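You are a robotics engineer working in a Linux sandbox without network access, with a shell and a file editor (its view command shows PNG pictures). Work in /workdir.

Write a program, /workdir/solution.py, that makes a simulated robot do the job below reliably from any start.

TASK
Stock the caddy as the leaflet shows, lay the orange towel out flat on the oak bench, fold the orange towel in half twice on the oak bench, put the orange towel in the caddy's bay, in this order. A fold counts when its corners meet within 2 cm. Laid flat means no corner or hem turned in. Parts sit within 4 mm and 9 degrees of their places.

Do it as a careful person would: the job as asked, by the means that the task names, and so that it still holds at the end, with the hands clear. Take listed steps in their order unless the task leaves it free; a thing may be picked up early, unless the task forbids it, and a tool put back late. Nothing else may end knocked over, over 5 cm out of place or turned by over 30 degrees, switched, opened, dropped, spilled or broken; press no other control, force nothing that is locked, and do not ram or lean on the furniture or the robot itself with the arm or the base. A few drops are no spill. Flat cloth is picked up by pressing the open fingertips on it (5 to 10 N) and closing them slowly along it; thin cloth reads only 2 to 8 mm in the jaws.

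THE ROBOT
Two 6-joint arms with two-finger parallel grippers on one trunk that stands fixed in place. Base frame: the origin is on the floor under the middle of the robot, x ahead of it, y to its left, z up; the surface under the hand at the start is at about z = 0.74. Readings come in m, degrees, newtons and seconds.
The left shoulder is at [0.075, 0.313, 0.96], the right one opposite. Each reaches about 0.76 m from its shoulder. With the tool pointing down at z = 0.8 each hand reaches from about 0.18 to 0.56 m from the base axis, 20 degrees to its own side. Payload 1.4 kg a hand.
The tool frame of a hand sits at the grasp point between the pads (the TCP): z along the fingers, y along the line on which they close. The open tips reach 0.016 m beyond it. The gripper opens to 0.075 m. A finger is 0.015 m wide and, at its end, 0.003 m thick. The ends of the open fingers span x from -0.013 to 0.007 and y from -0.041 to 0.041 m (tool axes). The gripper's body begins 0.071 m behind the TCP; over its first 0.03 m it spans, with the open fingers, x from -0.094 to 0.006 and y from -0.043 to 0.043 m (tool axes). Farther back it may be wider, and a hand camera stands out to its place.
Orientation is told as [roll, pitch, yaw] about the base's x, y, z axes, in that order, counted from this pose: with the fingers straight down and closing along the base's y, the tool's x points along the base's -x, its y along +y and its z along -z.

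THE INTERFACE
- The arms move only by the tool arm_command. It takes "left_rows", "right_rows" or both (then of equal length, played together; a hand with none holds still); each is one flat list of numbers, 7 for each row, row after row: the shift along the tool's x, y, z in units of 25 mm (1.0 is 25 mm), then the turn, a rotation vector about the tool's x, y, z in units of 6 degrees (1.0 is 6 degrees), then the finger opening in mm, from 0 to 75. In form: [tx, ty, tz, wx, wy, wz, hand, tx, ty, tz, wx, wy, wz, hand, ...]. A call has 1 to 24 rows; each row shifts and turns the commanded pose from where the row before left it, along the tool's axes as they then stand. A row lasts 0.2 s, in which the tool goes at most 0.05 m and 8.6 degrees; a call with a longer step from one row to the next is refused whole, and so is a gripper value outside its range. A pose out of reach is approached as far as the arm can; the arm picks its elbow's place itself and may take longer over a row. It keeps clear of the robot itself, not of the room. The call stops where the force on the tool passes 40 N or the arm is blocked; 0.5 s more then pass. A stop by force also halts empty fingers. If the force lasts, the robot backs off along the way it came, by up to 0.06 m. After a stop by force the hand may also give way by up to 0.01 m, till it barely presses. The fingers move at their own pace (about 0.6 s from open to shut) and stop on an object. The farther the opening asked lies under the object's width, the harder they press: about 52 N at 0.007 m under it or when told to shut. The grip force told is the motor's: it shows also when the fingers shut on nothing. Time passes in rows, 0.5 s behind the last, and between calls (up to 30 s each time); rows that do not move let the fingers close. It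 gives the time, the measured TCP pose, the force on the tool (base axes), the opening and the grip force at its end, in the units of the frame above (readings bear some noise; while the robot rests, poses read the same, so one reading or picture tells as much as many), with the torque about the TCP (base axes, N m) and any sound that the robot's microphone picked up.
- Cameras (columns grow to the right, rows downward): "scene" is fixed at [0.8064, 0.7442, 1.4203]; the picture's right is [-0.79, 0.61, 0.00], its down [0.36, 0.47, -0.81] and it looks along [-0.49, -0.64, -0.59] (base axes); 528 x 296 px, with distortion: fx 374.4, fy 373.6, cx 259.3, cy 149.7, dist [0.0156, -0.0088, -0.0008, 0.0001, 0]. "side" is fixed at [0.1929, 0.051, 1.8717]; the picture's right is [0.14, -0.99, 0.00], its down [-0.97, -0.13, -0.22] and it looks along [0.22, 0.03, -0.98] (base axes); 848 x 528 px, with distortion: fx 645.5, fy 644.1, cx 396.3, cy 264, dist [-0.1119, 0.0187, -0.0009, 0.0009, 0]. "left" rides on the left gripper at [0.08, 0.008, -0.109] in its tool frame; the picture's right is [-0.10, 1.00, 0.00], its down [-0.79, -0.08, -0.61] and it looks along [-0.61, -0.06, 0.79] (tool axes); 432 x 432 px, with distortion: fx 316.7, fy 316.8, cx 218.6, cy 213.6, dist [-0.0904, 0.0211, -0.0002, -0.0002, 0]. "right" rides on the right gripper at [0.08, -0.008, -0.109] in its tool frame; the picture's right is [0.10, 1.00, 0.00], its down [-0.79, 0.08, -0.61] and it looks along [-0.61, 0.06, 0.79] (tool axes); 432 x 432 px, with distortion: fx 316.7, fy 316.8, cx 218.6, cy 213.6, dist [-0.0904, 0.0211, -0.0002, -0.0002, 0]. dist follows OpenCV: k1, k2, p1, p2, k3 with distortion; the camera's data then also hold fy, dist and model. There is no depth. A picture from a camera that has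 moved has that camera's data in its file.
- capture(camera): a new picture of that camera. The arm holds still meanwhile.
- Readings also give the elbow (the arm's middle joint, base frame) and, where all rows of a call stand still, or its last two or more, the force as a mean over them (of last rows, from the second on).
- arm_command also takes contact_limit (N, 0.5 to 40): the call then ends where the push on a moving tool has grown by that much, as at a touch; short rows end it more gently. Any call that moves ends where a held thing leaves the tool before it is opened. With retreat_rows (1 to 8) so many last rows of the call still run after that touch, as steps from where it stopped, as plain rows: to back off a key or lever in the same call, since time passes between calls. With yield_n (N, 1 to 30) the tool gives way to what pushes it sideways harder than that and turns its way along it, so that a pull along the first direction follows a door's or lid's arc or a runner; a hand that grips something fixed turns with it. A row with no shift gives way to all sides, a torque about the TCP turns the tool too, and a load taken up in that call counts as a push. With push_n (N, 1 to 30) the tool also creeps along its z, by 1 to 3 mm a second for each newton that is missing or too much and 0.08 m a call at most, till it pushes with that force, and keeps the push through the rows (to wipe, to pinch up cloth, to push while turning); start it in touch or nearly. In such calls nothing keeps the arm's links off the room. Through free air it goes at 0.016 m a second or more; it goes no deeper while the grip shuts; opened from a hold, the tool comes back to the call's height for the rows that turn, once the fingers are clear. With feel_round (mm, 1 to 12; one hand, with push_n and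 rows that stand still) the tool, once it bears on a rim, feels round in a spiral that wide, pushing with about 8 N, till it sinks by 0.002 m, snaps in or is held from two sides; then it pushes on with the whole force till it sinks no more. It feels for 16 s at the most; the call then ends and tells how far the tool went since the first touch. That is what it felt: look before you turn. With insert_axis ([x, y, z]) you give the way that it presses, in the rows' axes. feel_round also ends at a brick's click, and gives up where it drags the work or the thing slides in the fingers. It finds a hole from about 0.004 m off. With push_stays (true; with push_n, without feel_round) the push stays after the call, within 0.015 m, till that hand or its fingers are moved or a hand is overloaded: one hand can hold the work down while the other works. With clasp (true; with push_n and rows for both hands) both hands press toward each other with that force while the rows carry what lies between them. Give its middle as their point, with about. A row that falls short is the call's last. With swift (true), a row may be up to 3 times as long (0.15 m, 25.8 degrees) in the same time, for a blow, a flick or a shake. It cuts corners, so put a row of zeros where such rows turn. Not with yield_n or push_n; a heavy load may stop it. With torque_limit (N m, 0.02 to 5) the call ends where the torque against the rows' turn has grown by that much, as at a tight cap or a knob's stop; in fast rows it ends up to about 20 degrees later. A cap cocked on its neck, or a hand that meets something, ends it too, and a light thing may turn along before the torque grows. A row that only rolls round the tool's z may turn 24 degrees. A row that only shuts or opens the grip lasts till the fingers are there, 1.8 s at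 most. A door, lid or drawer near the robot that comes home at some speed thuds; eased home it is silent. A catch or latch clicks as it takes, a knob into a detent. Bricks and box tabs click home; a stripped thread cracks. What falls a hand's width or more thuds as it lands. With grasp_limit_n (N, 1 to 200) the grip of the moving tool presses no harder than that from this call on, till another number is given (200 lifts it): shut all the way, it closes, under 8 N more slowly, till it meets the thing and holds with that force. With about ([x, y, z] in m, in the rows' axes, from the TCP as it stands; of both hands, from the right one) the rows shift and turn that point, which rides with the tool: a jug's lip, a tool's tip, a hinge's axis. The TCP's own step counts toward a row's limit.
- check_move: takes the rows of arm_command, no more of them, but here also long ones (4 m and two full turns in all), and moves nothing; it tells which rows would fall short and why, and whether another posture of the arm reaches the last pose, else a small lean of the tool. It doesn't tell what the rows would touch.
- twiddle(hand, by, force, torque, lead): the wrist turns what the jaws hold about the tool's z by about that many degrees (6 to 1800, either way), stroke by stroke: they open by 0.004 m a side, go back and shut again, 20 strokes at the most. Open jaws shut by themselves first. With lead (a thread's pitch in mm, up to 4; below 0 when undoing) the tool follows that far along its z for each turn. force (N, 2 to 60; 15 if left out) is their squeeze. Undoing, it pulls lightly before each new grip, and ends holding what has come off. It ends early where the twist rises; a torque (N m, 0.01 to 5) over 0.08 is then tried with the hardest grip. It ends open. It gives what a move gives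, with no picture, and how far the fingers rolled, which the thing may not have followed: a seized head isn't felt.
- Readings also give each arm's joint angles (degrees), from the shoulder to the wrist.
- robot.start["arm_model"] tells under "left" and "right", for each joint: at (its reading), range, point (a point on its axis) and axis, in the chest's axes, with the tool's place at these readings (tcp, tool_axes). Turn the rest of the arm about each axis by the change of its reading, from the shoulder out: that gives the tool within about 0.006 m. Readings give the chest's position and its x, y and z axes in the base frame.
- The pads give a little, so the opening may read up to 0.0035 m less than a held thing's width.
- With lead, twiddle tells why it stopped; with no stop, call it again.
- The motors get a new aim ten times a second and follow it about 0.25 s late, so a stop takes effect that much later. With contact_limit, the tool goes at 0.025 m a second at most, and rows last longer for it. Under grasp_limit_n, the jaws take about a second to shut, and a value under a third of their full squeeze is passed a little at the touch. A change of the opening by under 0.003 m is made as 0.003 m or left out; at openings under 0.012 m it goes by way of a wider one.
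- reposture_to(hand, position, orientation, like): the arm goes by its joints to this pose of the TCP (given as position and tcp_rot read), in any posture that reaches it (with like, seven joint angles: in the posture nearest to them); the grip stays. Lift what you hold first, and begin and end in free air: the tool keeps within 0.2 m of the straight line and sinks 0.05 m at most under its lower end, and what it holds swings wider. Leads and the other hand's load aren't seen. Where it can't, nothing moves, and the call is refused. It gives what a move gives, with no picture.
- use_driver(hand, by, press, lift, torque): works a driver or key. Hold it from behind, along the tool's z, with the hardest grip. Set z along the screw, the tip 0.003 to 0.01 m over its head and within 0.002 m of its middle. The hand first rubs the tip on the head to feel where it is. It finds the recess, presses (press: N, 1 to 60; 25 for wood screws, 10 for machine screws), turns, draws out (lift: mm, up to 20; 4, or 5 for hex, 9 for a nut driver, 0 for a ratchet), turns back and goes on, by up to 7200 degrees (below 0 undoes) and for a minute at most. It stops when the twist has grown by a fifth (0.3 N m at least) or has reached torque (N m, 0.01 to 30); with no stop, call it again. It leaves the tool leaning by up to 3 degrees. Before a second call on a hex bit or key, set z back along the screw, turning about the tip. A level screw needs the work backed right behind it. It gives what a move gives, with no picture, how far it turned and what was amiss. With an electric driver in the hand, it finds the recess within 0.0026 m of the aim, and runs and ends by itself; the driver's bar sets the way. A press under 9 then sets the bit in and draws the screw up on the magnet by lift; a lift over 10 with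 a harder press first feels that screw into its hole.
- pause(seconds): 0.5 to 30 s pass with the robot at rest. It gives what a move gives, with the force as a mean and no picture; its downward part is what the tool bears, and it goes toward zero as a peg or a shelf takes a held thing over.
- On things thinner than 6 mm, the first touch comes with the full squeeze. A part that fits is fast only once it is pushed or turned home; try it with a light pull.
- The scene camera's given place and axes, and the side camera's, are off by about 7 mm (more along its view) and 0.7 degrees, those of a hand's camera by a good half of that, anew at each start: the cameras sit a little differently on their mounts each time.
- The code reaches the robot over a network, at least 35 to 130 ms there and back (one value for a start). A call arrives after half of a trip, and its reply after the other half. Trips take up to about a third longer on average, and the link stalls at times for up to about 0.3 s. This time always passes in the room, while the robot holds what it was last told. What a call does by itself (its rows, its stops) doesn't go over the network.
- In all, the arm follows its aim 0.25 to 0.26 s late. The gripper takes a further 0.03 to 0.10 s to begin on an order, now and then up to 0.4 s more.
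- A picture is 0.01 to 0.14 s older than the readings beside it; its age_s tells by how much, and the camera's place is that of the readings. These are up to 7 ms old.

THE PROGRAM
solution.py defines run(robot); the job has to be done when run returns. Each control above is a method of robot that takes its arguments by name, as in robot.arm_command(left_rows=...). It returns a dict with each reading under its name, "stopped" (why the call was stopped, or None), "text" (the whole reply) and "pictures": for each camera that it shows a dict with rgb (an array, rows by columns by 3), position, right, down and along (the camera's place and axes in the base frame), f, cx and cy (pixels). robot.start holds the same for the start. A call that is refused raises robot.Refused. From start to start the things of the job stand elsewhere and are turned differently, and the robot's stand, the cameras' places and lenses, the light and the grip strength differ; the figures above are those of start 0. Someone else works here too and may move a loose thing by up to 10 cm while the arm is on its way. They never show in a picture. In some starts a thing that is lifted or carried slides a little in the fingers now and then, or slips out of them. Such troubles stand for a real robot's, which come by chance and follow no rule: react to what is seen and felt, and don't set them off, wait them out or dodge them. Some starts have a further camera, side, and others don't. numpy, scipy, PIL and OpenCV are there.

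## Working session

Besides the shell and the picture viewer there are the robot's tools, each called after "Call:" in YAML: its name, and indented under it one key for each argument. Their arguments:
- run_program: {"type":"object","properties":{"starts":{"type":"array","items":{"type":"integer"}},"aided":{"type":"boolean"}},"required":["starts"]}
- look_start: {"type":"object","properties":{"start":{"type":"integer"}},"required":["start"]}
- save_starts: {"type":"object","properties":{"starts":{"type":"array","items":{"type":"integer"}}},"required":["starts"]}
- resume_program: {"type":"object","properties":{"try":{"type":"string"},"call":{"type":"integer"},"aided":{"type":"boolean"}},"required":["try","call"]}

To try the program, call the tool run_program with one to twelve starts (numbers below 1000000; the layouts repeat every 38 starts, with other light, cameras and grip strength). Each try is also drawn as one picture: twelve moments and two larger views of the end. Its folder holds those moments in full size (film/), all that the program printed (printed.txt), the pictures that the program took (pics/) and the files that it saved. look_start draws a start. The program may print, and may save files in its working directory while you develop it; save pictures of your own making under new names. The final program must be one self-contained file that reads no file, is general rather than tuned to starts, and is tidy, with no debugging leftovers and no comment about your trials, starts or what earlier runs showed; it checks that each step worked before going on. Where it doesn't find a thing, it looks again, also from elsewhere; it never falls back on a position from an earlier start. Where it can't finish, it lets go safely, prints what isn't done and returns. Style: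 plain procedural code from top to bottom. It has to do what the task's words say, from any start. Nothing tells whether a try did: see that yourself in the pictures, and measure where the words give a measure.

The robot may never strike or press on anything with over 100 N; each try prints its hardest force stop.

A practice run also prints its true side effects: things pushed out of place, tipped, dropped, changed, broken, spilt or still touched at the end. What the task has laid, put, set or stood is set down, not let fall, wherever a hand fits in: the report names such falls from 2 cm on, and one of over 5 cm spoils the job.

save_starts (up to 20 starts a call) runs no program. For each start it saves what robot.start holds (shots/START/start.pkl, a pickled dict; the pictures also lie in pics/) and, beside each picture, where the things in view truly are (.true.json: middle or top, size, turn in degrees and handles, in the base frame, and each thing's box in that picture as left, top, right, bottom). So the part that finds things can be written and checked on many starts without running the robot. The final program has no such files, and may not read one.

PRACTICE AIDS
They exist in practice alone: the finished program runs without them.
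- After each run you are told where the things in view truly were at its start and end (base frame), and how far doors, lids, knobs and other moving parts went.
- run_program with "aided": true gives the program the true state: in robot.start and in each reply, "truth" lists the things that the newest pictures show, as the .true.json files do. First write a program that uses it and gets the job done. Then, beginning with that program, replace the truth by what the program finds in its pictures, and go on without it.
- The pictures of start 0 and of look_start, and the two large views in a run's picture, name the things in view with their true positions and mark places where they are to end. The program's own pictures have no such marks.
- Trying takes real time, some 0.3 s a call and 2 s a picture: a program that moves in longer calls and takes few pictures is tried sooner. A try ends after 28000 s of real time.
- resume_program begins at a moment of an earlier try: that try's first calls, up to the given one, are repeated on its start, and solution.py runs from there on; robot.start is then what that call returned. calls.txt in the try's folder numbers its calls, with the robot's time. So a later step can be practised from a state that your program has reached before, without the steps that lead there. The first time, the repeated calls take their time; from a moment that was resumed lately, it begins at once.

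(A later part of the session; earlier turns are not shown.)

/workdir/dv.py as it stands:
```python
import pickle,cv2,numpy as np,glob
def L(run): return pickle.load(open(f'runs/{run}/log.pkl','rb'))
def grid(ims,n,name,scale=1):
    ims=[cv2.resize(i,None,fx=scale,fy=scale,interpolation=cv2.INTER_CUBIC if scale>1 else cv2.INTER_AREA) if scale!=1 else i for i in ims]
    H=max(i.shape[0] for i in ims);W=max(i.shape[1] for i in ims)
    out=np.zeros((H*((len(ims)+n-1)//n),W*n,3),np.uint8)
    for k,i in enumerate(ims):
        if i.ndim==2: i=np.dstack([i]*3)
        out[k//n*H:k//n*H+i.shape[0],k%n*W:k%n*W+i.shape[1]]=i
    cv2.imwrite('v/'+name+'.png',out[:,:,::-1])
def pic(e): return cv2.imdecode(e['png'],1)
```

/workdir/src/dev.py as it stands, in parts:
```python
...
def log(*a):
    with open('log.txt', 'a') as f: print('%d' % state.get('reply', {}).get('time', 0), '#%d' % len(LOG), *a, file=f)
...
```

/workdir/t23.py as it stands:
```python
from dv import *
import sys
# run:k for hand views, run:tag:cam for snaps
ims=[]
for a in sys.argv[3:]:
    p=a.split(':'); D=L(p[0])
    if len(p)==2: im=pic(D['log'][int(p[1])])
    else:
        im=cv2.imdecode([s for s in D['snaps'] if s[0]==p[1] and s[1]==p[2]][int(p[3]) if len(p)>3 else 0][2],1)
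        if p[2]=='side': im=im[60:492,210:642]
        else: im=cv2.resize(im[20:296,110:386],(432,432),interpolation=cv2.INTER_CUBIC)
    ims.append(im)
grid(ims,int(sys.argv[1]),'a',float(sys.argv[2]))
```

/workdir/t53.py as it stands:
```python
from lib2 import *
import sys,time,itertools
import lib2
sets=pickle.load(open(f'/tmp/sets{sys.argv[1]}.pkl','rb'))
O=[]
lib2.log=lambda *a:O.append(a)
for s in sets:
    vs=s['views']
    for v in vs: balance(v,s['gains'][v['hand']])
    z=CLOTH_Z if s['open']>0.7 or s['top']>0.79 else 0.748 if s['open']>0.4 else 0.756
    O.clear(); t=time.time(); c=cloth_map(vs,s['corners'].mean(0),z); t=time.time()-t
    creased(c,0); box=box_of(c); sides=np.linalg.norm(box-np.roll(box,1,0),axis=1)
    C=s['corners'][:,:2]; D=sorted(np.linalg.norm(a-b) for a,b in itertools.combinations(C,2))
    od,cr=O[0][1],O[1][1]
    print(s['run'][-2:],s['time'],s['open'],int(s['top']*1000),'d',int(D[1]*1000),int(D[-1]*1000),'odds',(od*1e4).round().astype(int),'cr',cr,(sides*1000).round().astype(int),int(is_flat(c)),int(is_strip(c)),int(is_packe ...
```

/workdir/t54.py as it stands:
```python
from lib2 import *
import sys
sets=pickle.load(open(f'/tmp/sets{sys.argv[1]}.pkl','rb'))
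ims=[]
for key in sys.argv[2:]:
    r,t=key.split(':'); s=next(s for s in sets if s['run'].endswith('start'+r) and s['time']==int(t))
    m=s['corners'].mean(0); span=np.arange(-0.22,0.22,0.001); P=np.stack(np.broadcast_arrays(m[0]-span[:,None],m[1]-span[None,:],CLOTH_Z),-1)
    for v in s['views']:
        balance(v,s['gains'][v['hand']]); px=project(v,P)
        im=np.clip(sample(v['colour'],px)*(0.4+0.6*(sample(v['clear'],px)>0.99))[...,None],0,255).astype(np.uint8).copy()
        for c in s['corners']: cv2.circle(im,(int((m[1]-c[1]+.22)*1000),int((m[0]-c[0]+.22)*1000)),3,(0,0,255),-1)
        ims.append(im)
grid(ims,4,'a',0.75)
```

```bash
cd /workdir; free -m | head -2; python - <<'E'
s=open('t53.py').read()
s=s.replace("for s in sets:\n","while sets:\n    s=sets.pop(0)\n")
open('t53.py','w').write(s)
E
OMP_NUM_THREADS=1 python t53.py 034 > /tmp/gates034.txt; awk '$3>=0.94' /tmp/gates034.txt | sed -E 's/ +/ /g; s/odds \[[^]]*\]//' | tail -n +12; echo; awk '$3>=0.47&&$3<0.55&&$6<32' /tmp/gates034.txt | sed -E 's/ +/ /g; s/odds \[[^]]*\]//'; echo;  awk '$3<0.3&&$7<150' /tmp/gates034.txt | sed -E 's/ +/ /g; s/odds \[[^]]*\]//'; python t23.py 4 0.9 034_start85:seen:side:1 034_start85:1pinched:scene 034_start85:seen:side:2 034_start85:2pinched:scene 034_start85:97 034_start85:105 034_start85:107 034_start85:109 2>&1 | tail -1
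```

```text
               total        used        free      shared  buff/cache   available
Mem:            3984         261        3812          13          68        3723
83 1445 0.99 761 d 306 432  cr [4, 4, 4, 4, 4] [316 322 304 299] 1 0 0 1.008 0
84 926 1.0 749 d 313 444  cr [0, 0, 0, 0, 0] [315 322 315 307] 1 0 0 1.041 0
85 758 0.99 755 d 308 445  cr [3, 0, 0, 0, 0] [308 323 314 310] 1 0 0 1.034 0
85 1642 1.0 763 d 311 442  cr [0, 0, 0, 0, 0] [324 327 308 309] 0 0 0 1.056 0
85 1728 0.99 760 d 311 446  cr [0, 0, 0, 0, 0] [320 323 311 315] 1 0 0 1.057 0
89 1052 1.0 751 d 311 448  cr [0, 0, 0, 0, 0] [312 318 314 311] 1 0 0 1.038 0
90 1042 0.94 763 d 305 437  cr [15, 13, 8, 5, 0] [305 313 307 292] 0 0 0 0.975 0
90 1141 1.0 755 d 310 441  cr [0, 0, 0, 0, 0] [315 321 313 303] 1 0 0 1.027 0
96 835 0.97 766 d 285 442  cr [0, 0, 0, 0, 0] [325 316 291 317] 0 0 0 1.015 0
96 932 1.0 749 d 311 441  cr [0, 0, 0, 0, 0] [311 318 314 307] 1 0 0 1.028 0
98 861 1.0 750 d 311 442  cr [0, 0, 0, 0, 0] [315 316 311 319] 1 0 0 1.046 0

76 892 0.51 767 d 10 309  cr [121, 76, 54, 40, 33] [311 145 314 156] 0 0 0 0.5 0
76 909 0.51 767 d 10 309  cr [88, 51, 28, 13, 6] [311 146 313 154] 0 1 0 0.498 0
76 978 0.5 765 d 10 310  cr [90, 56, 36, 16, 0] [319 151 299 153] 0 1 0 0.495 0
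76 1144 0.5 764 d 29 316  cr [539, 440, 222, 69, 0] [311 155 319 165] 0 1 0 0.532 0
76 1237 0.49 768 d 17 307  cr [34, 13, 2, 2, 2] [303 156 320 150] 0 1 0 0.501 0
77 1152 0.53 763 d 20 325  cr [32, 3, 0, 0, 0] [332 152 317 157] 0 0 0 0.529 0
77 1194 0.52 762 d 24 322  cr [0, 0, 0, 0, 0] [326 154 312 153] 0 1 0 0.517 0
77 1213 0.52 762 d 24 322  cr [0, 0, 0, 0, 0] [325 154 314 152] 0 1 0 0.517 0
78 1024 0.5 766 d 17 311  cr [33, 33, 33, 33, 33] [319 145 313 160] 0 0 0 0.51 0
78 1041 0.5 766 d 17 311  cr [44, 44, 44, 44, 35] [314 144 315 160] 0 0 0 0.509 0
78 1105 0.49 764 d 19 315  cr [0, 0, 0, 0, 0] [322 157 303 151] 0 1 0 0.509 0
78 1195 0.51 755 d 13 323  cr [0, 0, 0, 0, 0] [328 157 308 154] 0 1 0 0.523 0
78 1366 0.5 761 d 19 318  cr [6, 0, 0, 0, 0] [319 156 311 150] 0 0 0 0.511 0
79 962 0.53 760 d 14 318  cr [214, 94, 12, 0, 0] [315 160 317 155] 0 1 0 0.526 0
79 1597 0.49 771 d 14 313  cr [179, 175, 171, 170, 150] [318 160 312 134] 0 0 0 0.488 0
79 1614 0.49 771 d 14 313  cr [164, 158, 154, 151, 133] [315 160 314 134] 0 0 0 0.488 0
79 1681 0.5 760 d 29 316  cr [0, 0, 0, 0, 0] [320 151 308 153] 0 1 0 0.504 0
82 1418 0.53 758 d 13 317  cr [218, 50, 0, 0, 0] [318 158 319 157] 0 1 0 0.53 0
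83 946 0.51 756 d 8 316  cr [0, 0, 0, 0, 0] [324 152 316 151] 0 1 0 0.515 0
83 1538 0.52 761 d 18 315  cr [280, 151, 15, 2, 0] [314 162 316 152] 0 1 0 0.524 0
84 1007 0.53 766 d 19 322  cr [32, 1, 0, 0, 0] [327 152 319 160] 0 1 0 0.533 0
85 854 0.5 762 d 27 294  cr [0, 0, 0, 0, 0] [304 158 324 160] 0 1 0 0.526 0
89 1145 0.52 759 d 9 315  cr [160, 9, 0, 0, 0] [318 157 314 155] 0 1 0 0.52 0
90 1232 0.52 760 d 17 317  cr [368, 216, 63, 19, 0] [312 162 319 153] 0 1 0 0.526 0
96 1032 0.52 759 d 13 316  cr [0, 0, 0, 0, 0] [320 155 314 149] 0 1 0 0.51 0
98 950 0.52 761 d 10 315  cr [0, 0, 0, 0, 0] [313 154 318 155] 0 1 0 0.516 0

78 1415 0.29 785 d 16 47  cr [90, 47, 10, 0, 0] [172 168 164 156] 0 0 0 0.288 0
78 1462 0.28 774 d 18 47  cr [79, 7, 0, 0, 0] [166 167 163 157] 0 0 1 0.282 0
78 1509 0.28 777 d 21 50  cr [111, 31, 3, 0, 0] [161 171 168 162] 0 0 1 0.287 0
78 1582 0.28 792 d 25 74  cr [79, 66, 22, 1, 0] [182 181 171 149] 0 0 0 0.311 0
78 1597 0.28 792 d 25 74  cr [85, 57, 19, 1, 0] [189 194 165 155] 0 0 0 0.325 0
78 1669 0.24 809 d 30 78  cr [118, 94, 54, 38, 27] [234 153 103 169] 0 0 0 0.256 0
79 1012 0.28 778 d 14 18  cr [142, 102, 54, 10, 0] [173 161 154 161] 0 0 1 0.278 0
79 1060 0.27 775 d 11 18  cr [166, 119, 51, 24, 0] [168 157 153 165] 0 0 1 0.275 0
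79 1106 0.27 775 d 13 17  cr [138, 108, 66, 26, 0] [168 157 153 164] 0 0 1 0.274 0
79 1182 0.28 785 d 26 141  cr [111, 95, 70, 21, 0] [153 157 152 194] 0 0 0 0.278 0
79 1197 0.28 785 d 26 141  cr [163, 141, 95, 34, 0] [150 155 158 192] 0 0 0 0.277 0
82 1471 0.27 777 d 5 22  cr [191, 141, 54, 14, 0] [168 163 157 164] 0 0 0 0.28 0
82 1488 0.27 777 d 5 22  cr [200, 141, 52, 12, 0] [170 163 155 164] 0 0 0 0.28 0
83 996 0.28 775 d 11 29  cr [78, 6, 0, 0, 0] [173 158 155 157] 0 0 1 0.273 0
83 1032 0.28 775 d 11 29  cr [98, 10, 0, 0, 0] [172 157 156 157] 0 0 1 0.273 0
83 1067 0.28 775 d 11 29  cr [86, 8, 0, 0, 0] [172 157 156 156] 0 0 1 0.273 0
83 1102 0.28 775 d 11 29  cr [85, 9, 0, 0, 0] [172 156 156 158] 0 0 1 0.273 0
83 1137 0.28 775 d 11 29  cr [89, 14, 0, 0, 0] [172 157 156 157] 0 0 1 0.272 0
83 1153 0.28 775 d 11 29  cr [84, 7, 0, 0, 0] [172 156 156 157] 0 0 1 0.272 0
83 1590 0.27 790 d 11 18  cr [194, 159, 118, 71, 26] [164 159 155 164] 0 0 0 0.27 0
83 1606 0.27 790 d 11 18  cr [180, 147, 106, 70, 26] [163 159 155 164] 0 0 0 0.269 0
84 1070 0.28 777 d 6 16  cr [43, 0, 0, 0, 0] [171 157 148 155] 0 0 1 0.263 0
84 1123 0.26 786 d 5 14  cr [1, 0, 0, 0, 0] [162 153 146 155] 0 0 1 0.253 0
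89 1197 0.27 784 d 4 15  cr [77, 33, 8, 0, 0] [167 166 160 156] 0 0 1 0.279 0
89 1246 0.27 784 d 6 13  cr [113, 54, 2, 0, 0] [169 161 156 157] 0 0 1 0.273 0
89 1294 0.28 782 d 8 17  cr [76, 21, 0, 0, 0] [169 159 164 157] 0 0 1 0.277 0
89 1369 0.24 801 d 12 48  cr [231, 198, 147, 72, 0] [173 150 148 178] 0 0 0 0.276 0
89 1382 0.24 801 d 12 48  cr [236, 213, 175, 100, 0] [174 150 148 178] 0 0 0 0.276 0
90 1281 0.26 781 d 5 11  cr [71, 30, 0, 0, 0] [152 167 156 155] 0 0 1 0.263 0
90 1329 0.26 780 d 4 15  cr [0, 0, 0, 0, 0] [150 163 155 155] 0 0 1 0.259 0
90 1378 0.26 782 d 4 17  cr [0, 0, 0, 0, 0] [151 161 158 157] 0 0 1 0.261 0
96 1086 0.28 768 d 3 16  cr [87, 36, 0, 0, 0] [170 159 152 150] 0 0 1 0.263 0
96 1138 0.27 771 d 8 17  cr [111, 41, 0, 0, 0] [166 158 153 152] 0 0 1 0.261 0
96 1188 0.27 774 d 8 18  cr [39, 27, 0, 0, 0] [164 149 152 155] 0 0 1 0.255 0
98 998 0.27 772 d 10 26  cr [231, 204, 174, 126, 1] [171 159 151 154] 0 0 1 0.266 0
98 1046 0.27 776 d 6 23  cr [128, 96, 53, 26, 0] [170 161 152 156] 0 0 1 0.269 0
98 1095 0.27 777 d 2 20  cr [61, 18, 0, 0, 0] [167 158 150 161] 0 0 1 0.267 0
```

View /workdir/v/a.png

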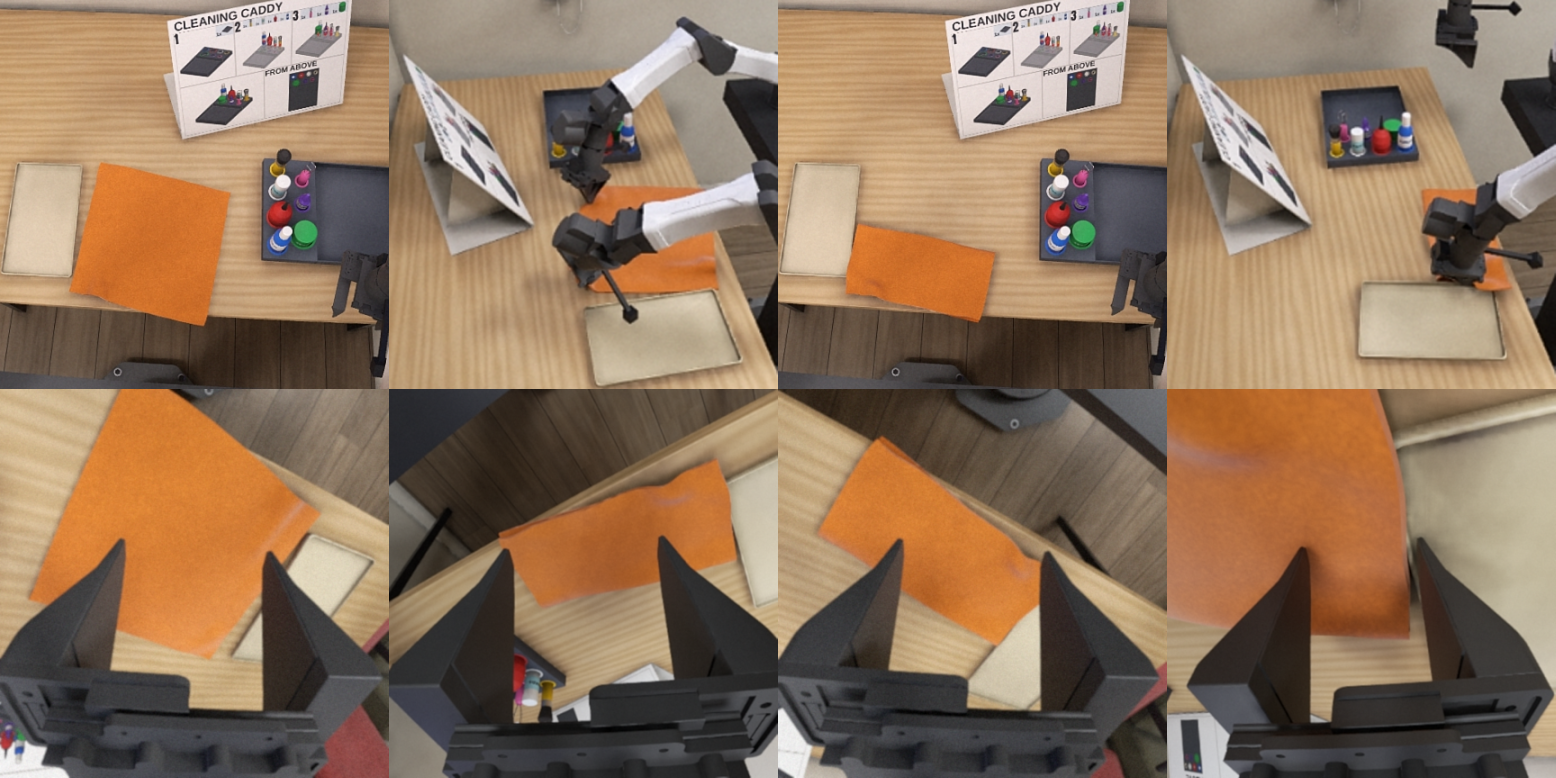

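```bash
cd /workdir; python t54.py 034 76:892 78:1024 79:1597 83:1590 85:854; for s in 76 78 79; do grep -E "TOWEL (1pinched|over|down|opened)|closed| down | edge |fold1 " runs/034_start$s/log.txt | awk -v a=$( [ $s = 76 ] && echo 797 || ([ $s = 78 ] && echo 933 || echo 1513)) '$1>=a && $1<a+90' | sed -E 's/array//g; s/ +/ /g; s/, /,/g; s/\[ /[/g; s/^[0-9]+ //; s/TOWEL //; s/(\.[0-9]{3})[0-9]+/\1/g' | cut -c1-140; echo; done
```

```text
#104 fold1 2.5 {'left': ([0.580,0.207,0.741 ,-48.384,24. ,-4.177]),'right': ([0.572,-0.024,0.741 ,31.615,30. ,4.177])}
#106 closed left [-7.5 -11.2 -0.4 -0.4 2.2 1.4] [2.9,0.7,9.8] 0.005 
#106 closed right [-5. 15.8 1.8 0.1 1.1 -0.8] [-2.5,-3.3,11.4] 0.002 
#106 1pinched [[282,242,743],[274,-71,748],[578,-47,754],[565,207,763]] 0.97 0.763 
#107 edge 16 16 -0.001
#107 edge 16 16 -0.001
#108 edge 16 16 0.008
#108 edge 7 7 0.006
#108 over [[282,242,743],[274,-71,748],[351,-36,830],[343,212,817]] 0.51 0.83 
#108 down left [0.306 0.203 0.752 -126.820 11.902 14.755] [0.306 0.202 0.753 -126.384 12. 14.849]
#109 down right [0.287 0.001 0.756 142.393 10.865 -8.380] [0.283 -0.001 0.755 141.615 12. -6.022]
#110 down [[286,242,743],[243,-66,748],[321,-23,791],[307,212,767]] 0.5 0.791 
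#110 opened [[287,242,743],[242,-63,748],[265,-39,790],[289,232,751]] 0.5 0.79 

#116 fold1 -3.3 {'left': ([0.583,0.158,0.741 ,-42.908,36. ,-4.177]),'right': ([0.579,-0.110 ,0.741 ,55.091,42. ,4.177])}
#118 closed left [-7.6 -14.2 -0.1 0.7 0.5 0.4] [2.4,0.2,8.9] 0.004 
#118 closed right [-5.4 11.5 1.8 0.1 2.4 -1.3] [2.2,-1.4,9.3] 0.004 
#118 1pinched [[571,156,745],[282,171,743],[296,-142,747],[572,-104,752]] 0.96 0.765 
#119 edge 16 16 -0.006
#119 edge 16 16 0.000
#120 edge 16 16 -0.011
#120 edge 16 16 0.003
#120 over [[342,154,814],[283,171,743],[290,-143,747],[344,-115,808]] 0.5 0.824 
#120 down left [0.299 0.129 0.754 -132.893 18.329 24.842] [0.299 0.130 0.754 -132.908 18. 24.748]
#121 down right [0.313 -0.119 0.755 128.073 18.466 -28.415] [0.313 -0.120 0.756 129.091 18. -27.952]
#122 down [[295,152,768],[284,171,743],[287,-143,747],[316,-123,759]] 0.48 0.774 
#122 opened [[283,161,752],[283,170,743],[287,-140,750],[296,-128,778]] 0.49 0.778 

#180 fold1 2.2 {'left': ([0.544,0.161,0.741 ,-44.368,36. ,-4.177]),'right': ([0.557,-0.101,0.741 ,45.631,30. ,4.177])}
#182 closed left [-8.4 -12. -0.6 0.1 0.9 0.8] [1.9,1.0,9.2] 0.004 
#182 closed right [-7.9 13.6 -1. -0.1 1. -1.3] [1.2,-0.8,11.1] 0.003 
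#182 1pinched [[542,-98,753],[529,153,754],[255,181,743],[265,-133,743]] 0.97 0.771 
#183 edge 16 16 -0.003
#183 edge 16 16 -0.001
#184 edge 16 16 -0.012
#184 edge 16 16 0.002
#184 over [[324,-113,805],[314,150,808],[252,181,743],[265,-133,743]] 0.51 0.828 
#184 down left [0.274 0.141 0.754 -133.812 24.596 15.232] [0.273 0.142 0.753 -134.368 24. 14.849]
#185 down right [0.283 -0.103 0.752 135.729 23.908 -24.481] [0.284 -0.103 0.753 135.631 24. -24.748]
#186 down [[297,-116,754],[280,148,758],[241,180,743],[270,-133,743]] 0.48 0.776 
#186 opened [[273,-134,757],[260,153,780],[241,178,743],[268,-133,743]] 0.49 0.78 
#190 MARK fold1 1598.7
```

View /workdir/v/a.png

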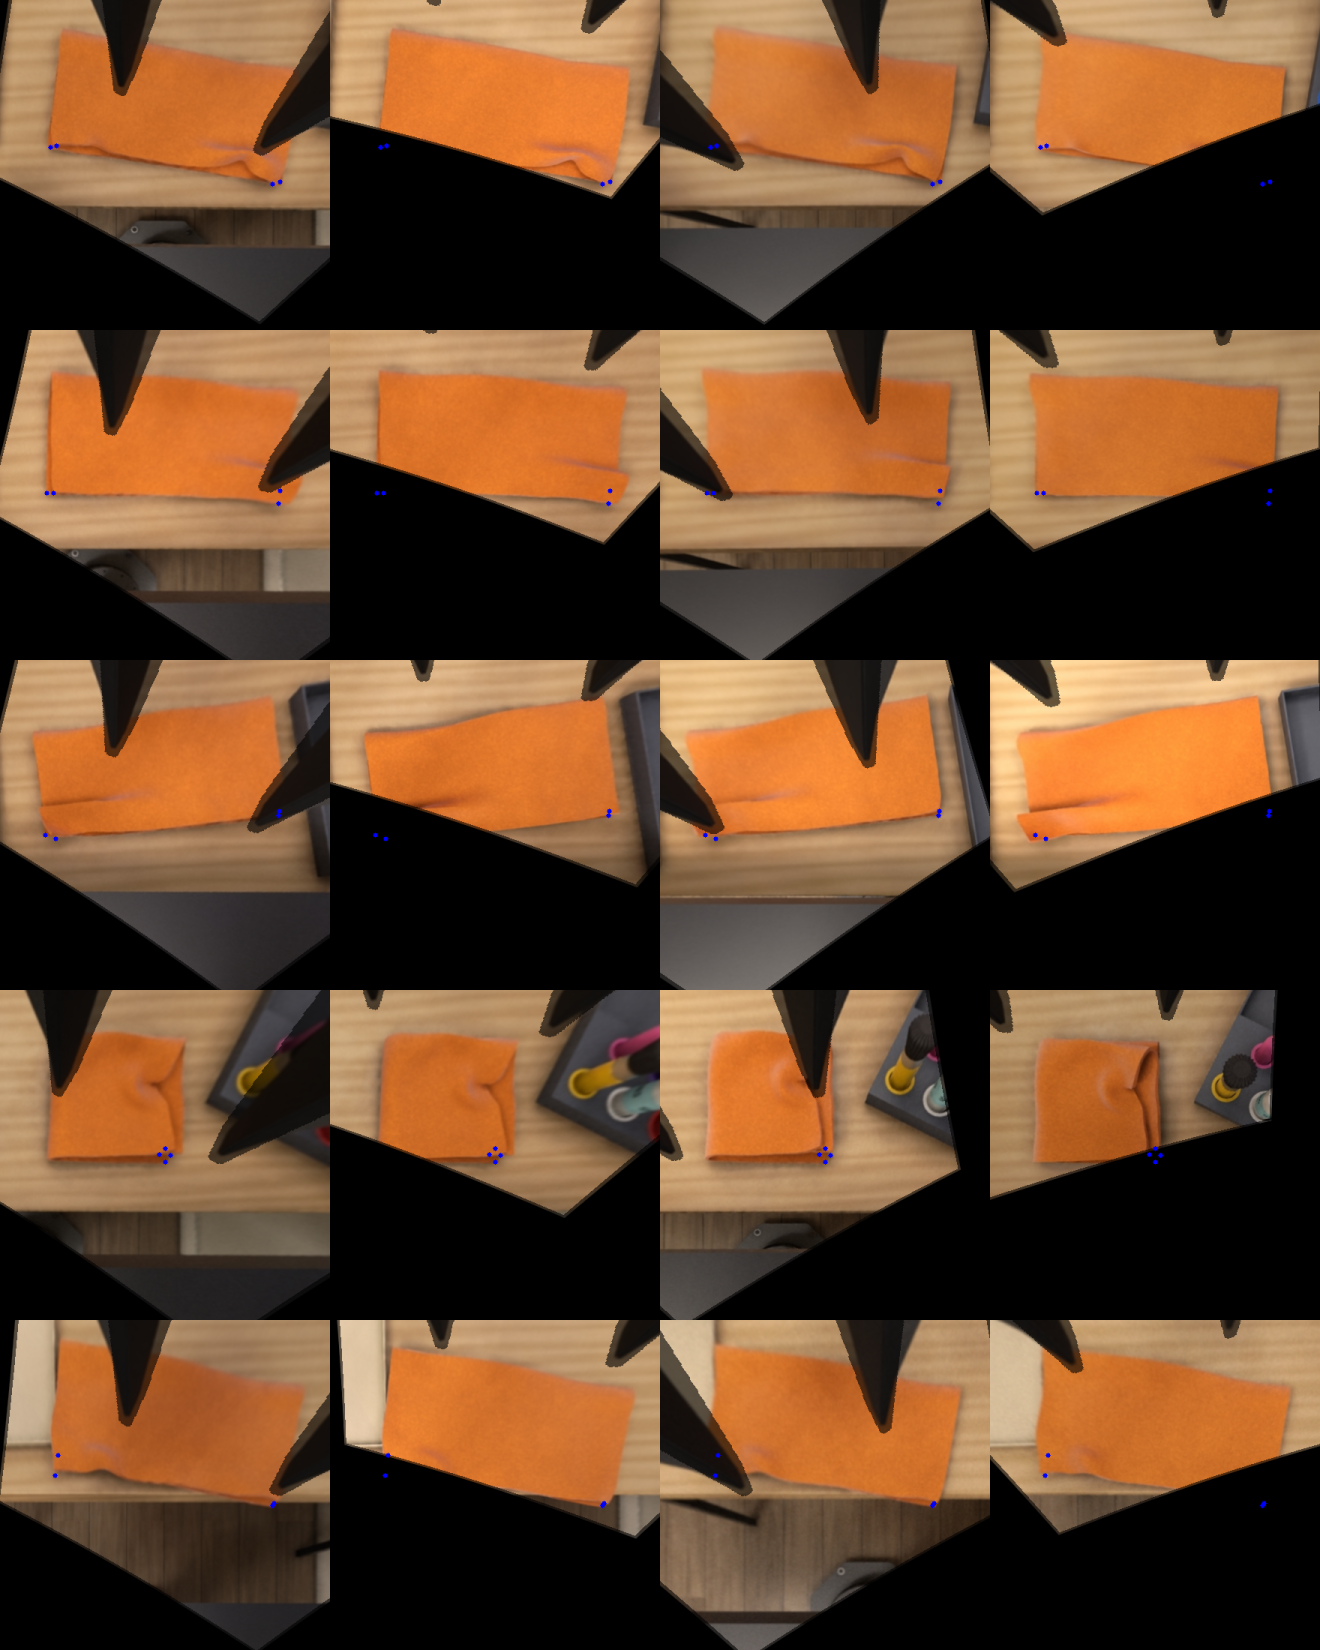

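```bash
cd /workdir; cat > t57.py <<'E'
import sys,re,glob,json,numpy as np
run=sys.argv[1]
def nums(s): return np.array([float(x) for x in re.findall(r'-?\d+\.?\d*(?:e-?\d+)?',s)])
def C(l): return np.array(json.loads(re.search(r'\[\[.*?\]\]',l).group(0)))
for f in sorted(glob.glob('runs/%s_start*/log.txt'%run), key=lambda s:int(re.search(r'start(\d+)',s).group(1))):
    s=int(re.search(r'start(\d+)',f).group(1)); ev=None
    for l in open(f):
        w=l.split()
        if len(w)<3 or not w[0].isdigit(): continue
        rest=' '.join(w[3:])
        if w[2]=='TOWEL' and w[3]=='seen':
            if ev and 'down' in ev:
                c0,c1=ev['c0'],C(l); o=np.argsort(c0[:,1]); R,Lf=o[:2],o[2:]
                L1,L2=R[np.argsort(c0[R,2])]; L4,L3=Lf[np.argsort(c0[Lf,2])]
                way=(c0[R].mean(0)-c0[Lf].mean(0))*[1,1,0]; way/=np.linalg.norm(way); lat=np.array([-way[1],way[0],0])
                h,d=ev['hold'][:3]*1000,ev['down'][:3]*1000
                m=(h-c0[L4])@way; dd=(c1[L1]-d)@way
                rel=[(c1[k]-c1[L1]) for k in (L2,L3,L4)]
                print(s,ev['hand'][0],'w %.1f'%ev['w'],'m %d d %d'%(m,dd),'res %d'%((c1[L4]-c1[L1])@way-(m-dd)),'inset %d'%((c0[L3]-c0[L4])@way),'along',[round(r@way) for r in rel],'lat',[round(r@lat) for r in rel],'latpred %d'%((d-c1[L1])@lat-(h-c0[L4])@lat),'off %d'%((h-c0[L4])@lat),'hold',ev['hold'][3:].round(),'down',ev['down'][2].round(4),ev['down'][3:].round(),'top',l.split(']]')[1].split()[1])
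            ev=None; last=C(l)
        elif w[2]=='fold2': ev=dict(c0=last)
        elif ev is not None:
            if w[2]=='holds': ev['hold']=nums(rest)[:6]
            elif w[2]=='down': ev['down']=nums(rest)[:6]; ev['hand']=w[3]
            elif w[2]=='closed': ev['w']=nums(rest)[9]*1000
E
python t57.py 034
```

```text
78 l w 10.3 m 51 d 23 res -7 inset 10 along [8, 42, 20] lat [15, 23, 14] latpred 7 off 45 hold [ 1. -6. -8.] down 0.7666 [12. -6. -0.] top 0.785
79 l w 10.2 m 51 d 39 res -12 inset 13 along [1, 17, -1] lat [14, 5, -1] latpred -1 off 76 hold [-1. 12. -8.] down 0.7651 [-1. 24. 21.] top 0.778
82 l w 9.5 m 46 d 35 res -9 inset 10 along [-3, 16, 2] lat [5, 16, 6] latpred -1 off 78 hold [-2. 12. -8.] down 0.7666 [-2. 12. 35.] top 0.777
83 l w 7.3 m 48 d 30 res -5 inset 8 along [2, 27, 12] lat [5, 10, 10] latpred 5 off 57 hold [ 1. 12. -8.] down 0.7677 [ 1. 12.  0.] top 0.775
83 l w 8.8 m 48 d 40 res -16 inset 4 along [0, 7, -8] lat [19, 10, 11] latpred 2 off 57 hold [-1. 12. -8.] down 0.7637 [-2. 18. 12.] top 0.79
84 r w 7.1 m 57 d 40 res -11 inset 17 along [9, 15, 5] lat [8, 7, 10] latpred 11 off 64 hold [-4. 36. -8.] down 0.7643 [-3. 19. 35.] top 0.777
85 l w 6.4 m 35 d 43 res -148 inset 0 along [0, -20, -156] lat [3, -16, 109] latpred 16 off 62 hold [-10.  12.  -8.] down 0.7707 [-11.  35.  21.] top 0.773
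89 l w 8.5 m 45 d 37 res -7 inset 9 along [4, 13, 0] lat [2, 8, 0] latpred 0 off 56 hold [ 1. 12. -8.] down 0.7669 [ 2. 12. 12.] top 0.784
90 l w 6.8 m 50 d 42 res -11 inset 16 along [-2, 2, -3] lat [11, 5, 10] latpred 9 off 41 hold [-0. 12. -8.] down 0.7664 [ 0. 11. 21.] top 0.781
96 l w 9.6 m 45 d 36 res -10 inset 13 along [2, 14, -2] lat [3, 6, 3] latpred 4 off 43 hold [-5. 12. -8.] down 0.7678 [-4. 12. 35.] top 0.768
98 l w 8.0 m 43 d 37 res -21 inset 5 along [-5, 11, -15] lat [1, 6, 6] latpred 6 off 42 hold [-19.  12.  -8.] down 0.7675 [ 5. 12. 34.] top 0.772
```

```bash
cd /workdir; python t23.py 6 0.6 034_start78:158 034_start78:159 034_start78:160 034_start78:down:scene:1 034_start78:161 034_start78:163 034_start96:122 034_start96:123 034_start96:124 034_start96:down:scene:1 034_start96:125 034_start96:127 034_start83:120 034_start83:121 034_start83:122 034_start83:down:scene:1 034_start83:123 034_start83:125 034_start98:119 034_start98:120 034_start98:121 034_start98:down:scene:1 034_start98:122 034_start98:124; sed -n 1,200p src/move.py
```

```text
# ---------------------------------------------------------------- moving
# Rows are steps from the commanded pose, which is kept in state["aim"]. Friction holds each joint back by its
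# lag, so the aim leads by that much along the way the joint last turned.

LAG = np.array([0.3, 0.8, 0.55, 0.4, 0.35, 0.35])
STIFFNESS = np.radians([80, 80, 80, 10, 10, 10])
BACKLASH = np.array([0.1, 0, 0, 0, 0, 0])
STILL = [0.0] * 6


def read_pose(hand):
    reply = state["reply"]
    return np.array(reply[hand + "_position"]), Rotation.from_euler("xyz", reply[hand + "_tcp_rot"], degrees=True).as_matrix() @ TOOL_DOWN


def joints_now(hand):
    return joints_for(hand, *read_pose(hand)) + state["loose"][hand]


def tool_now(hand):
    return true_pose(hand, joints_now(hand))


def width_now(hand):
    return state["reply"][hand + "_grip_width"]


def play(rows, **options):
    """Plays rows, a list for each hand; tells why they were stopped, if they were."""
    for first in range(0, len(next(iter(rows.values()))), 24):
        flat = {hand + "_rows": [float(x) for row in part[first:first + 24] for x in row] for hand, part in rows.items()}
        before = {hand: joints_now(hand) for hand in rows}
        state["reply"] = state["robot"].arm_command(**flat, **options)
        for hand in rows:
            state["loose"][hand] = np.clip(before[hand] - joints_for(hand, *read_pose(hand)), -BACKLASH, BACKLASH)
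        if state["reply"]["stopped"]:
            for hand in rows:
                state["aim"][hand] = read_pose(hand)
            return state["reply"]["stopped"]
    return None


def command(paths, touching=False, opening=None):
    """Leads each hand through its list of joint readings; the lists are equally long. The fingers go evenly to the opening, if one is given."""
    aims, runs = {}, {}
    for hand, path in paths.items():
        last, way, runs[hand] = joints_now(hand), state["way"][hand], np.zeros(6)
        aims[hand] = [state["aim"][hand]]
        for q in path:
            moving = np.abs(q - last) > 0.06
            turned = np.where(moving, np.sign(q - last), way)
            runs[hand] = np.where(turned == way, runs[hand], 0) + np.abs(q - last) * moving
            way, last = turned, np.where(moving, q, last)
            aims[hand].append(pose_for(hand, q + LAG * way))
        state["way"][hand], state["aim"][hand] = way, aims[hand][-1]
    rows = {hand: [] for hand in paths}
    for k in range(len(path)):
        steps = {hand: (a[k + 1][0] - a[k][0], rotvec(a[k][1].T @ a[k + 1][1])) for hand, a in aims.items()}
        count = max(int(max(np.linalg.norm(shift) / 0.048, np.linalg.norm(turn) / 0.145)) + 1 for shift, turn in steps.values())
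        for hand, (shift, turn) in steps.items():
            for part in range(count):
                axes = aims[hand][k][1] @ rot(turn * part / count)
                rows[hand].append([*(shift @ axes / count / 0.025), *(np.degrees(turn) / count / 6), state["grip"][hand]])
    for hand in paths:
        rows[hand].append(STILL + [state["grip"][hand]])
        if opening:
            rows[hand] = [row[:6] + [1000 * width] for row, width in zip(rows[hand], np.linspace(width_now(hand), opening, len(rows[hand])))]
            state["grip"][hand] = 1000 * opening
    stopped = play(rows)
    for hand, path in paths.items():
        if not stopped and not touching:
            state["loose"][hand] = np.where(runs[hand] > 0.6, -BACKLASH * state["way"][hand], state["loose"][hand])
            q, aimed = joints_now(hand), joints_for(hand, *state["aim"][hand])
            missed = np.linalg.norm(pose_for(hand, q)[0] - pose_for(hand, path[-1])[0]) > 0.02
            state["aim"][hand] = pose_for(hand, np.where((runs[hand] > 0.4) | missed, q + LAG * state["way"][hand], aimed))
        log('move', hand[0], len(rows[hand]), 't' * touching, np.round(tool_now(hand)[0], 4), np.round((tool_now(hand)[0] - true_pose(hand, path[-1])[0]) * 1000, 1), round(width_now(hand) * 1000, 1), stopped or '', extra())  #dev
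    return stopped


def set_grip(hands, opening, **options):
    for hand in hands:
        state["grip"][hand] = opening * 1000.0
    return play({hand: [STILL + [opening * 1000.0]] for hand in hands}, **options)


def levers(hand, point):
    """How a point of the tool moves for each degree of each joint."""
    q = joints_now(hand)
    places = np.array([p + R @ point for p, R in (pose_for(hand, q + 0.1 * e) for e in np.eye(7, 6, -1))])
    return (places[1:] - places[0]).T / 0.1


def aim_at(hand, q, count=1):
    """Takes the aim to these joint readings in so many rows. Gives how far the tool went."""
    before, start, rows = joints_now(hand), tool_now(hand)[0], []
    count = max(count, steps_between(state["aim"][hand], pose_for(hand, q), 0.03))
    for between in np.linspace(joints_for(hand, *state["aim"][hand]), q, count + 1)[1:]:
        (p, R), aim = state["aim"][hand], pose_for(hand, between)
        rows.append([*((aim[0] - p) @ R / 0.025), *(np.degrees(rotvec(R.T @ aim[1])) / 6), state["grip"][hand]])
        state["aim"][hand] = aim
    play({hand: rows + [STILL + [state["grip"][hand]]]})
    turned = joints_now(hand) - before
    state["way"][hand] = np.where(np.abs(turned) > 0.08, np.sign(turned), state["way"][hand])
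    log('nudge', hand[0], np.round((tool_now(hand)[0] - start) * 1000, 1), np.round(state['reply'][hand + '_contact_force'], 1), state['reply']['stopped'] or '')  #dev
    return tool_now(hand)[0] - start


def nudge(hand, down, aside=(0, 0, 0)):
    """Lowers the aim by a small step and shifts it with the least turn of the joints. Gives how far the tool went."""
    p, R = state["aim"][hand]
    point = state["held"][hand]["at"] if state["held"][hand] else np.zeros(3)
    return aim_at(hand, joints_for(hand, p - down * UP, R) + np.linalg.pinv(levers(hand, point)) @ aside)


def bearing_down(hand, point, force):
    """The aim, as joint readings, at which the tool's point bears straight down with this force."""
    turns = -force * np.degrees(levers(hand, point)[2]) / STIFFNESS
    return joints_now(hand) + turns + np.clip(turns, -LAG, LAG)


def press(hand, point, force):
    """Bears down on what the tool's point touches. Gives how far the tool went."""
    return aim_at(hand, bearing_down(hand, point, force), 2)


def poses_between(a, b, count):
    turn = rotvec(a[1].T @ b[1])
    return [(a[0] + (b[0] - a[0]) * k / count, a[1] @ rot(turn * k / count)) for k in range(1, count + 1)]


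def steps_between(a, b, step):
    return int(max(np.linalg.norm(b[0] - a[0]) / step, np.linalg.norm(rotvec(a[1].T @ b[1])) / 0.12)) + 1


def straight(hand, a, b, step):
    return [read_joints(hand, *pose) for pose in poses_between(a, b, steps_between(a, b, step))]


def by_joints(hand, a, b, step):
    count = int(max(np.abs(b - a).max() / 6.5, np.linalg.norm(pose_for(hand, a)[0] - pose_for(hand, b)[0]) / step)) + 1
    return [a + (b - a) * k / count for k in range(1, count + 1)]


def slide(hand, goal, step=0.02):
    """Moves the tool in a straight line."""
    return command({hand: straight(hand, tool_now(hand), goal, step)})


def settle(hand, place, within):
    """Corrects the tool's place till it is within so much of the one wanted."""
    for _ in range(6):
        off = place - tool_now(hand)[0]
        if np.linalg.norm(off * [1, 1, 0.6]) < within:
            break
        nudge(hand, 0.0, np.clip(off, -0.004, 0.004))


def look(hand):
    picture = state["robot"].capture(camera=hand)
    view = hand_view(hand, picture["pictures"][hand], width_now(hand))
    view["joints"] = view["joints"] + state["loose"][hand]
    place_view(view)
    keep(view, picture)  #dev
    return view


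# ---------------------------------------------------------------- keeping clear

ENVELOPES = {"yellow": [(0.078, 0.012), (0.108, 0.0165)], "white": [(0.086, 0.016)], "red": [(0.074, 0.025), (0.086, 0.017), (0.128, 0.005)],
             "blue": [(0.09, 0.018), (0.128, 0.0105)], "pink": [(0.108, 0.011)], "purple": [(0.055, 0.0135), (0.084, 0.0085)], "green": [(0.056, 0.026)]}
HAND_BALLS = np.array([[-0.044, 0, -0.125, 0.04], [0.088, 0, -0.118, 0.026], [-0.005, 0, -0.003, 0.02]]
                      + [[x, side * y, z, r] for side in (-1, 1) for x, y, z, r in ((-0.045, 0.075, -0.07, 0.03), (-0.06, 0.02, -0.04, 0.022))])
WALL_Y = -0.6


@functools.lru_cache(None)
def gripper_balls(millimetres):
    """The gripper as balls in tool axes, rows of place and radius: first the two blades, then the rest."""
    half, blades = millimetres / 2000.0, []
    for back in np.linspace(0, 0.058, 7):
        low, high = max(-0.09, -0.009 - 1.45 * back), 0.007 - 0.09 * back
        for s in np.linspace(-1, 1, 2 + int((high - low) / 0.016)):
            thick = 0.003 + back * (0.12 + 0.26 * (1 - s * s))
            blades += [[(low + high + s * (high - low)) / 2, side * y, 0.016 - back, 0.0] for side in (-1, 1) for y in (half, half + thick)]
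    outer = max(0.046, half + 0.024)
    rest = [[x, y, z, 0.004] for x in (-0.09, -0.067, -0.044, -0.021, 0.002) for y in np.linspace(-outer, outer, 9) for z in (-0.066, -0.097)]
    rest += [[x, y, -0.048, 0.004] for x in (-0.07, -0.044, -0.018) for y in (-outer, -half - 0.014, half + 0.014, outer)]
    rest += [[-0.044, 0, z, 0.042] for z in (-0.125, -0.16, -0.19)] + [[x, 0, -0.128, 0.009] for x in (0.0, 0.015, 0.03, 0.045, 0.06)]
    return np.array(blades), np.array(rest + [[0.088, 0, -0.118, 0.03]])


def supply_balls(thing):
    angle = np.linspace(0, 2 * math.pi, 8, endpoint=False)
    heights = np.linspace(0, HEIGHTS[thing["name"]], 6)
    radii = [next(r for top, r in ENVELOPES[thing["name"]] if top >= h - 1e-6) for h in heights]
    own = np.array([[r * math.cos(a), r * math.sin(a), h] for h, r in zip(heights, radii) for a in angle])
    return np.column_stack([thing["at"] + own @ thing["axes"].T, np.zeros(len(own))])
```

```bash
cd /workdir; awk '$1>=1366 && $1<=1400' runs/034_start78/log.txt | grep -E "shape|holds|edge| down |station|nudge l" | tail -22 | sed -E 's/array//g; s/ +/ /g; s/, /,/g; s/\[ /[/g; s/(\.[0-9]{3})[0-9]+/\1/g' | cut -c1-150; awk '$1>=1366 && $1<=1385' runs/034_start78/log.txt | grep -E "shape|holds" | cut -c1-200
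```

```text
1366 #158 shape [[0.23,-0.179],[0.386,-0.167],[0.38,0.144],[0.23,0.14]] [[157.0,150.0],[319.0,311.0]] [-0.013 0.002 -0.002 0. ] 1.017
1367 #158 shape [[0.23,-0.179],[0.386,-0.167],[0.38,0.144],[0.23,0.14]] [[157.0,150.0],[319.0,311.0]] [-0.013 0.002 -0.002 0. ] 1.017
1372 #158 nudge l [-0.1 -0.1 -4.2] [-0.3 0.4 1.4] 
1373 #158 nudge l [0.9 -0.6 -2.9] [0.1 0.9 1.2] 
1374 #158 nudge l [0.2 -0.1 -3.9] [0.4 -0.2 1.1] 
1375 #158 nudge l [-0. -0.2 -1.5] [1. 1.2 3.3] 
1376 #158 nudge l [0.1 -0.1 -0.1] [0.9 1. 5.2] 
1377 #158 nudge l [0.5 0.3 0.1] [1.6 -1.5 3.2] 
1378 #158 nudge l [0.4 1. -0.9] [2.1 -1.5 13.3] 
1383 #159 holds {'left': ([0.274,0.093,0.743,0.528,-6. ,-7.673 ])}
1383 #159 station 6.0 {'l': [0.274,0.061,0.792,0.528,-6.0,4.9]}
1383 #159 station 5.8 {'l': [0.274,0.008,0.832,0.528,-2.0,12.95]}
1383 #159 station 4.6 {'l': [0.273,-0.051,0.838,0.528,-2.0,6.615]}
1383 #159 station 3.5 {'l': [0.273,-0.1,0.813,0.528,-2.0,0.0]}
1389 #160 edge 16 10 -0.006
1389 #160 station 3.3 {'l': [0.273,-0.124,0.779,0.528,-6.0,0.0]}
1389 #160 station 2.0 {'l': [0.273,-0.13,0.767,12.528,-6.0,0.0]}
1393 #160 nudge l [-1.2 -0.3 -1.1] [0.9 -1.6 0.4] 
1394 #160 nudge l [-3.1 0.8 -2.8] [1.4 -2.2 0.7] 
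1394 #160 down left [0.274 -0.129 0.766 12.065 -5.602 -0.066] [0.272 -0.130 0.767 12.528 -6. 0. ]
1394 #161 TOWEL down [[232,-127,774],[252,-145,810],[241,-164,758],[224,-156,743]] 0.24 0.81 
1398 #161 station -4.4 {'l': [0.28,-0.154,0.827,12.065,7.0,0.0]}
1366 #158 shape [[0.23, -0.179], [0.386, -0.167], [0.38, 0.144], [0.23, 0.14]] [[157.0, 150.0], [319.0, 311.0]] [-0.013  0.002 -0.002  0.   ] 1.017
1367 #158 shape [[0.23, -0.179], [0.386, -0.167], [0.38, 0.144], [0.23, 0.14]] [[157.0, 150.0], [319.0, 311.0]] [-0.013  0.002 -0.002  0.   ] 1.017
1383 #159 holds {'left': array([ 0.27410959,  0.09326136,  0.74331444,  0.52837107, -6.        , -7.6735419 ])}
```

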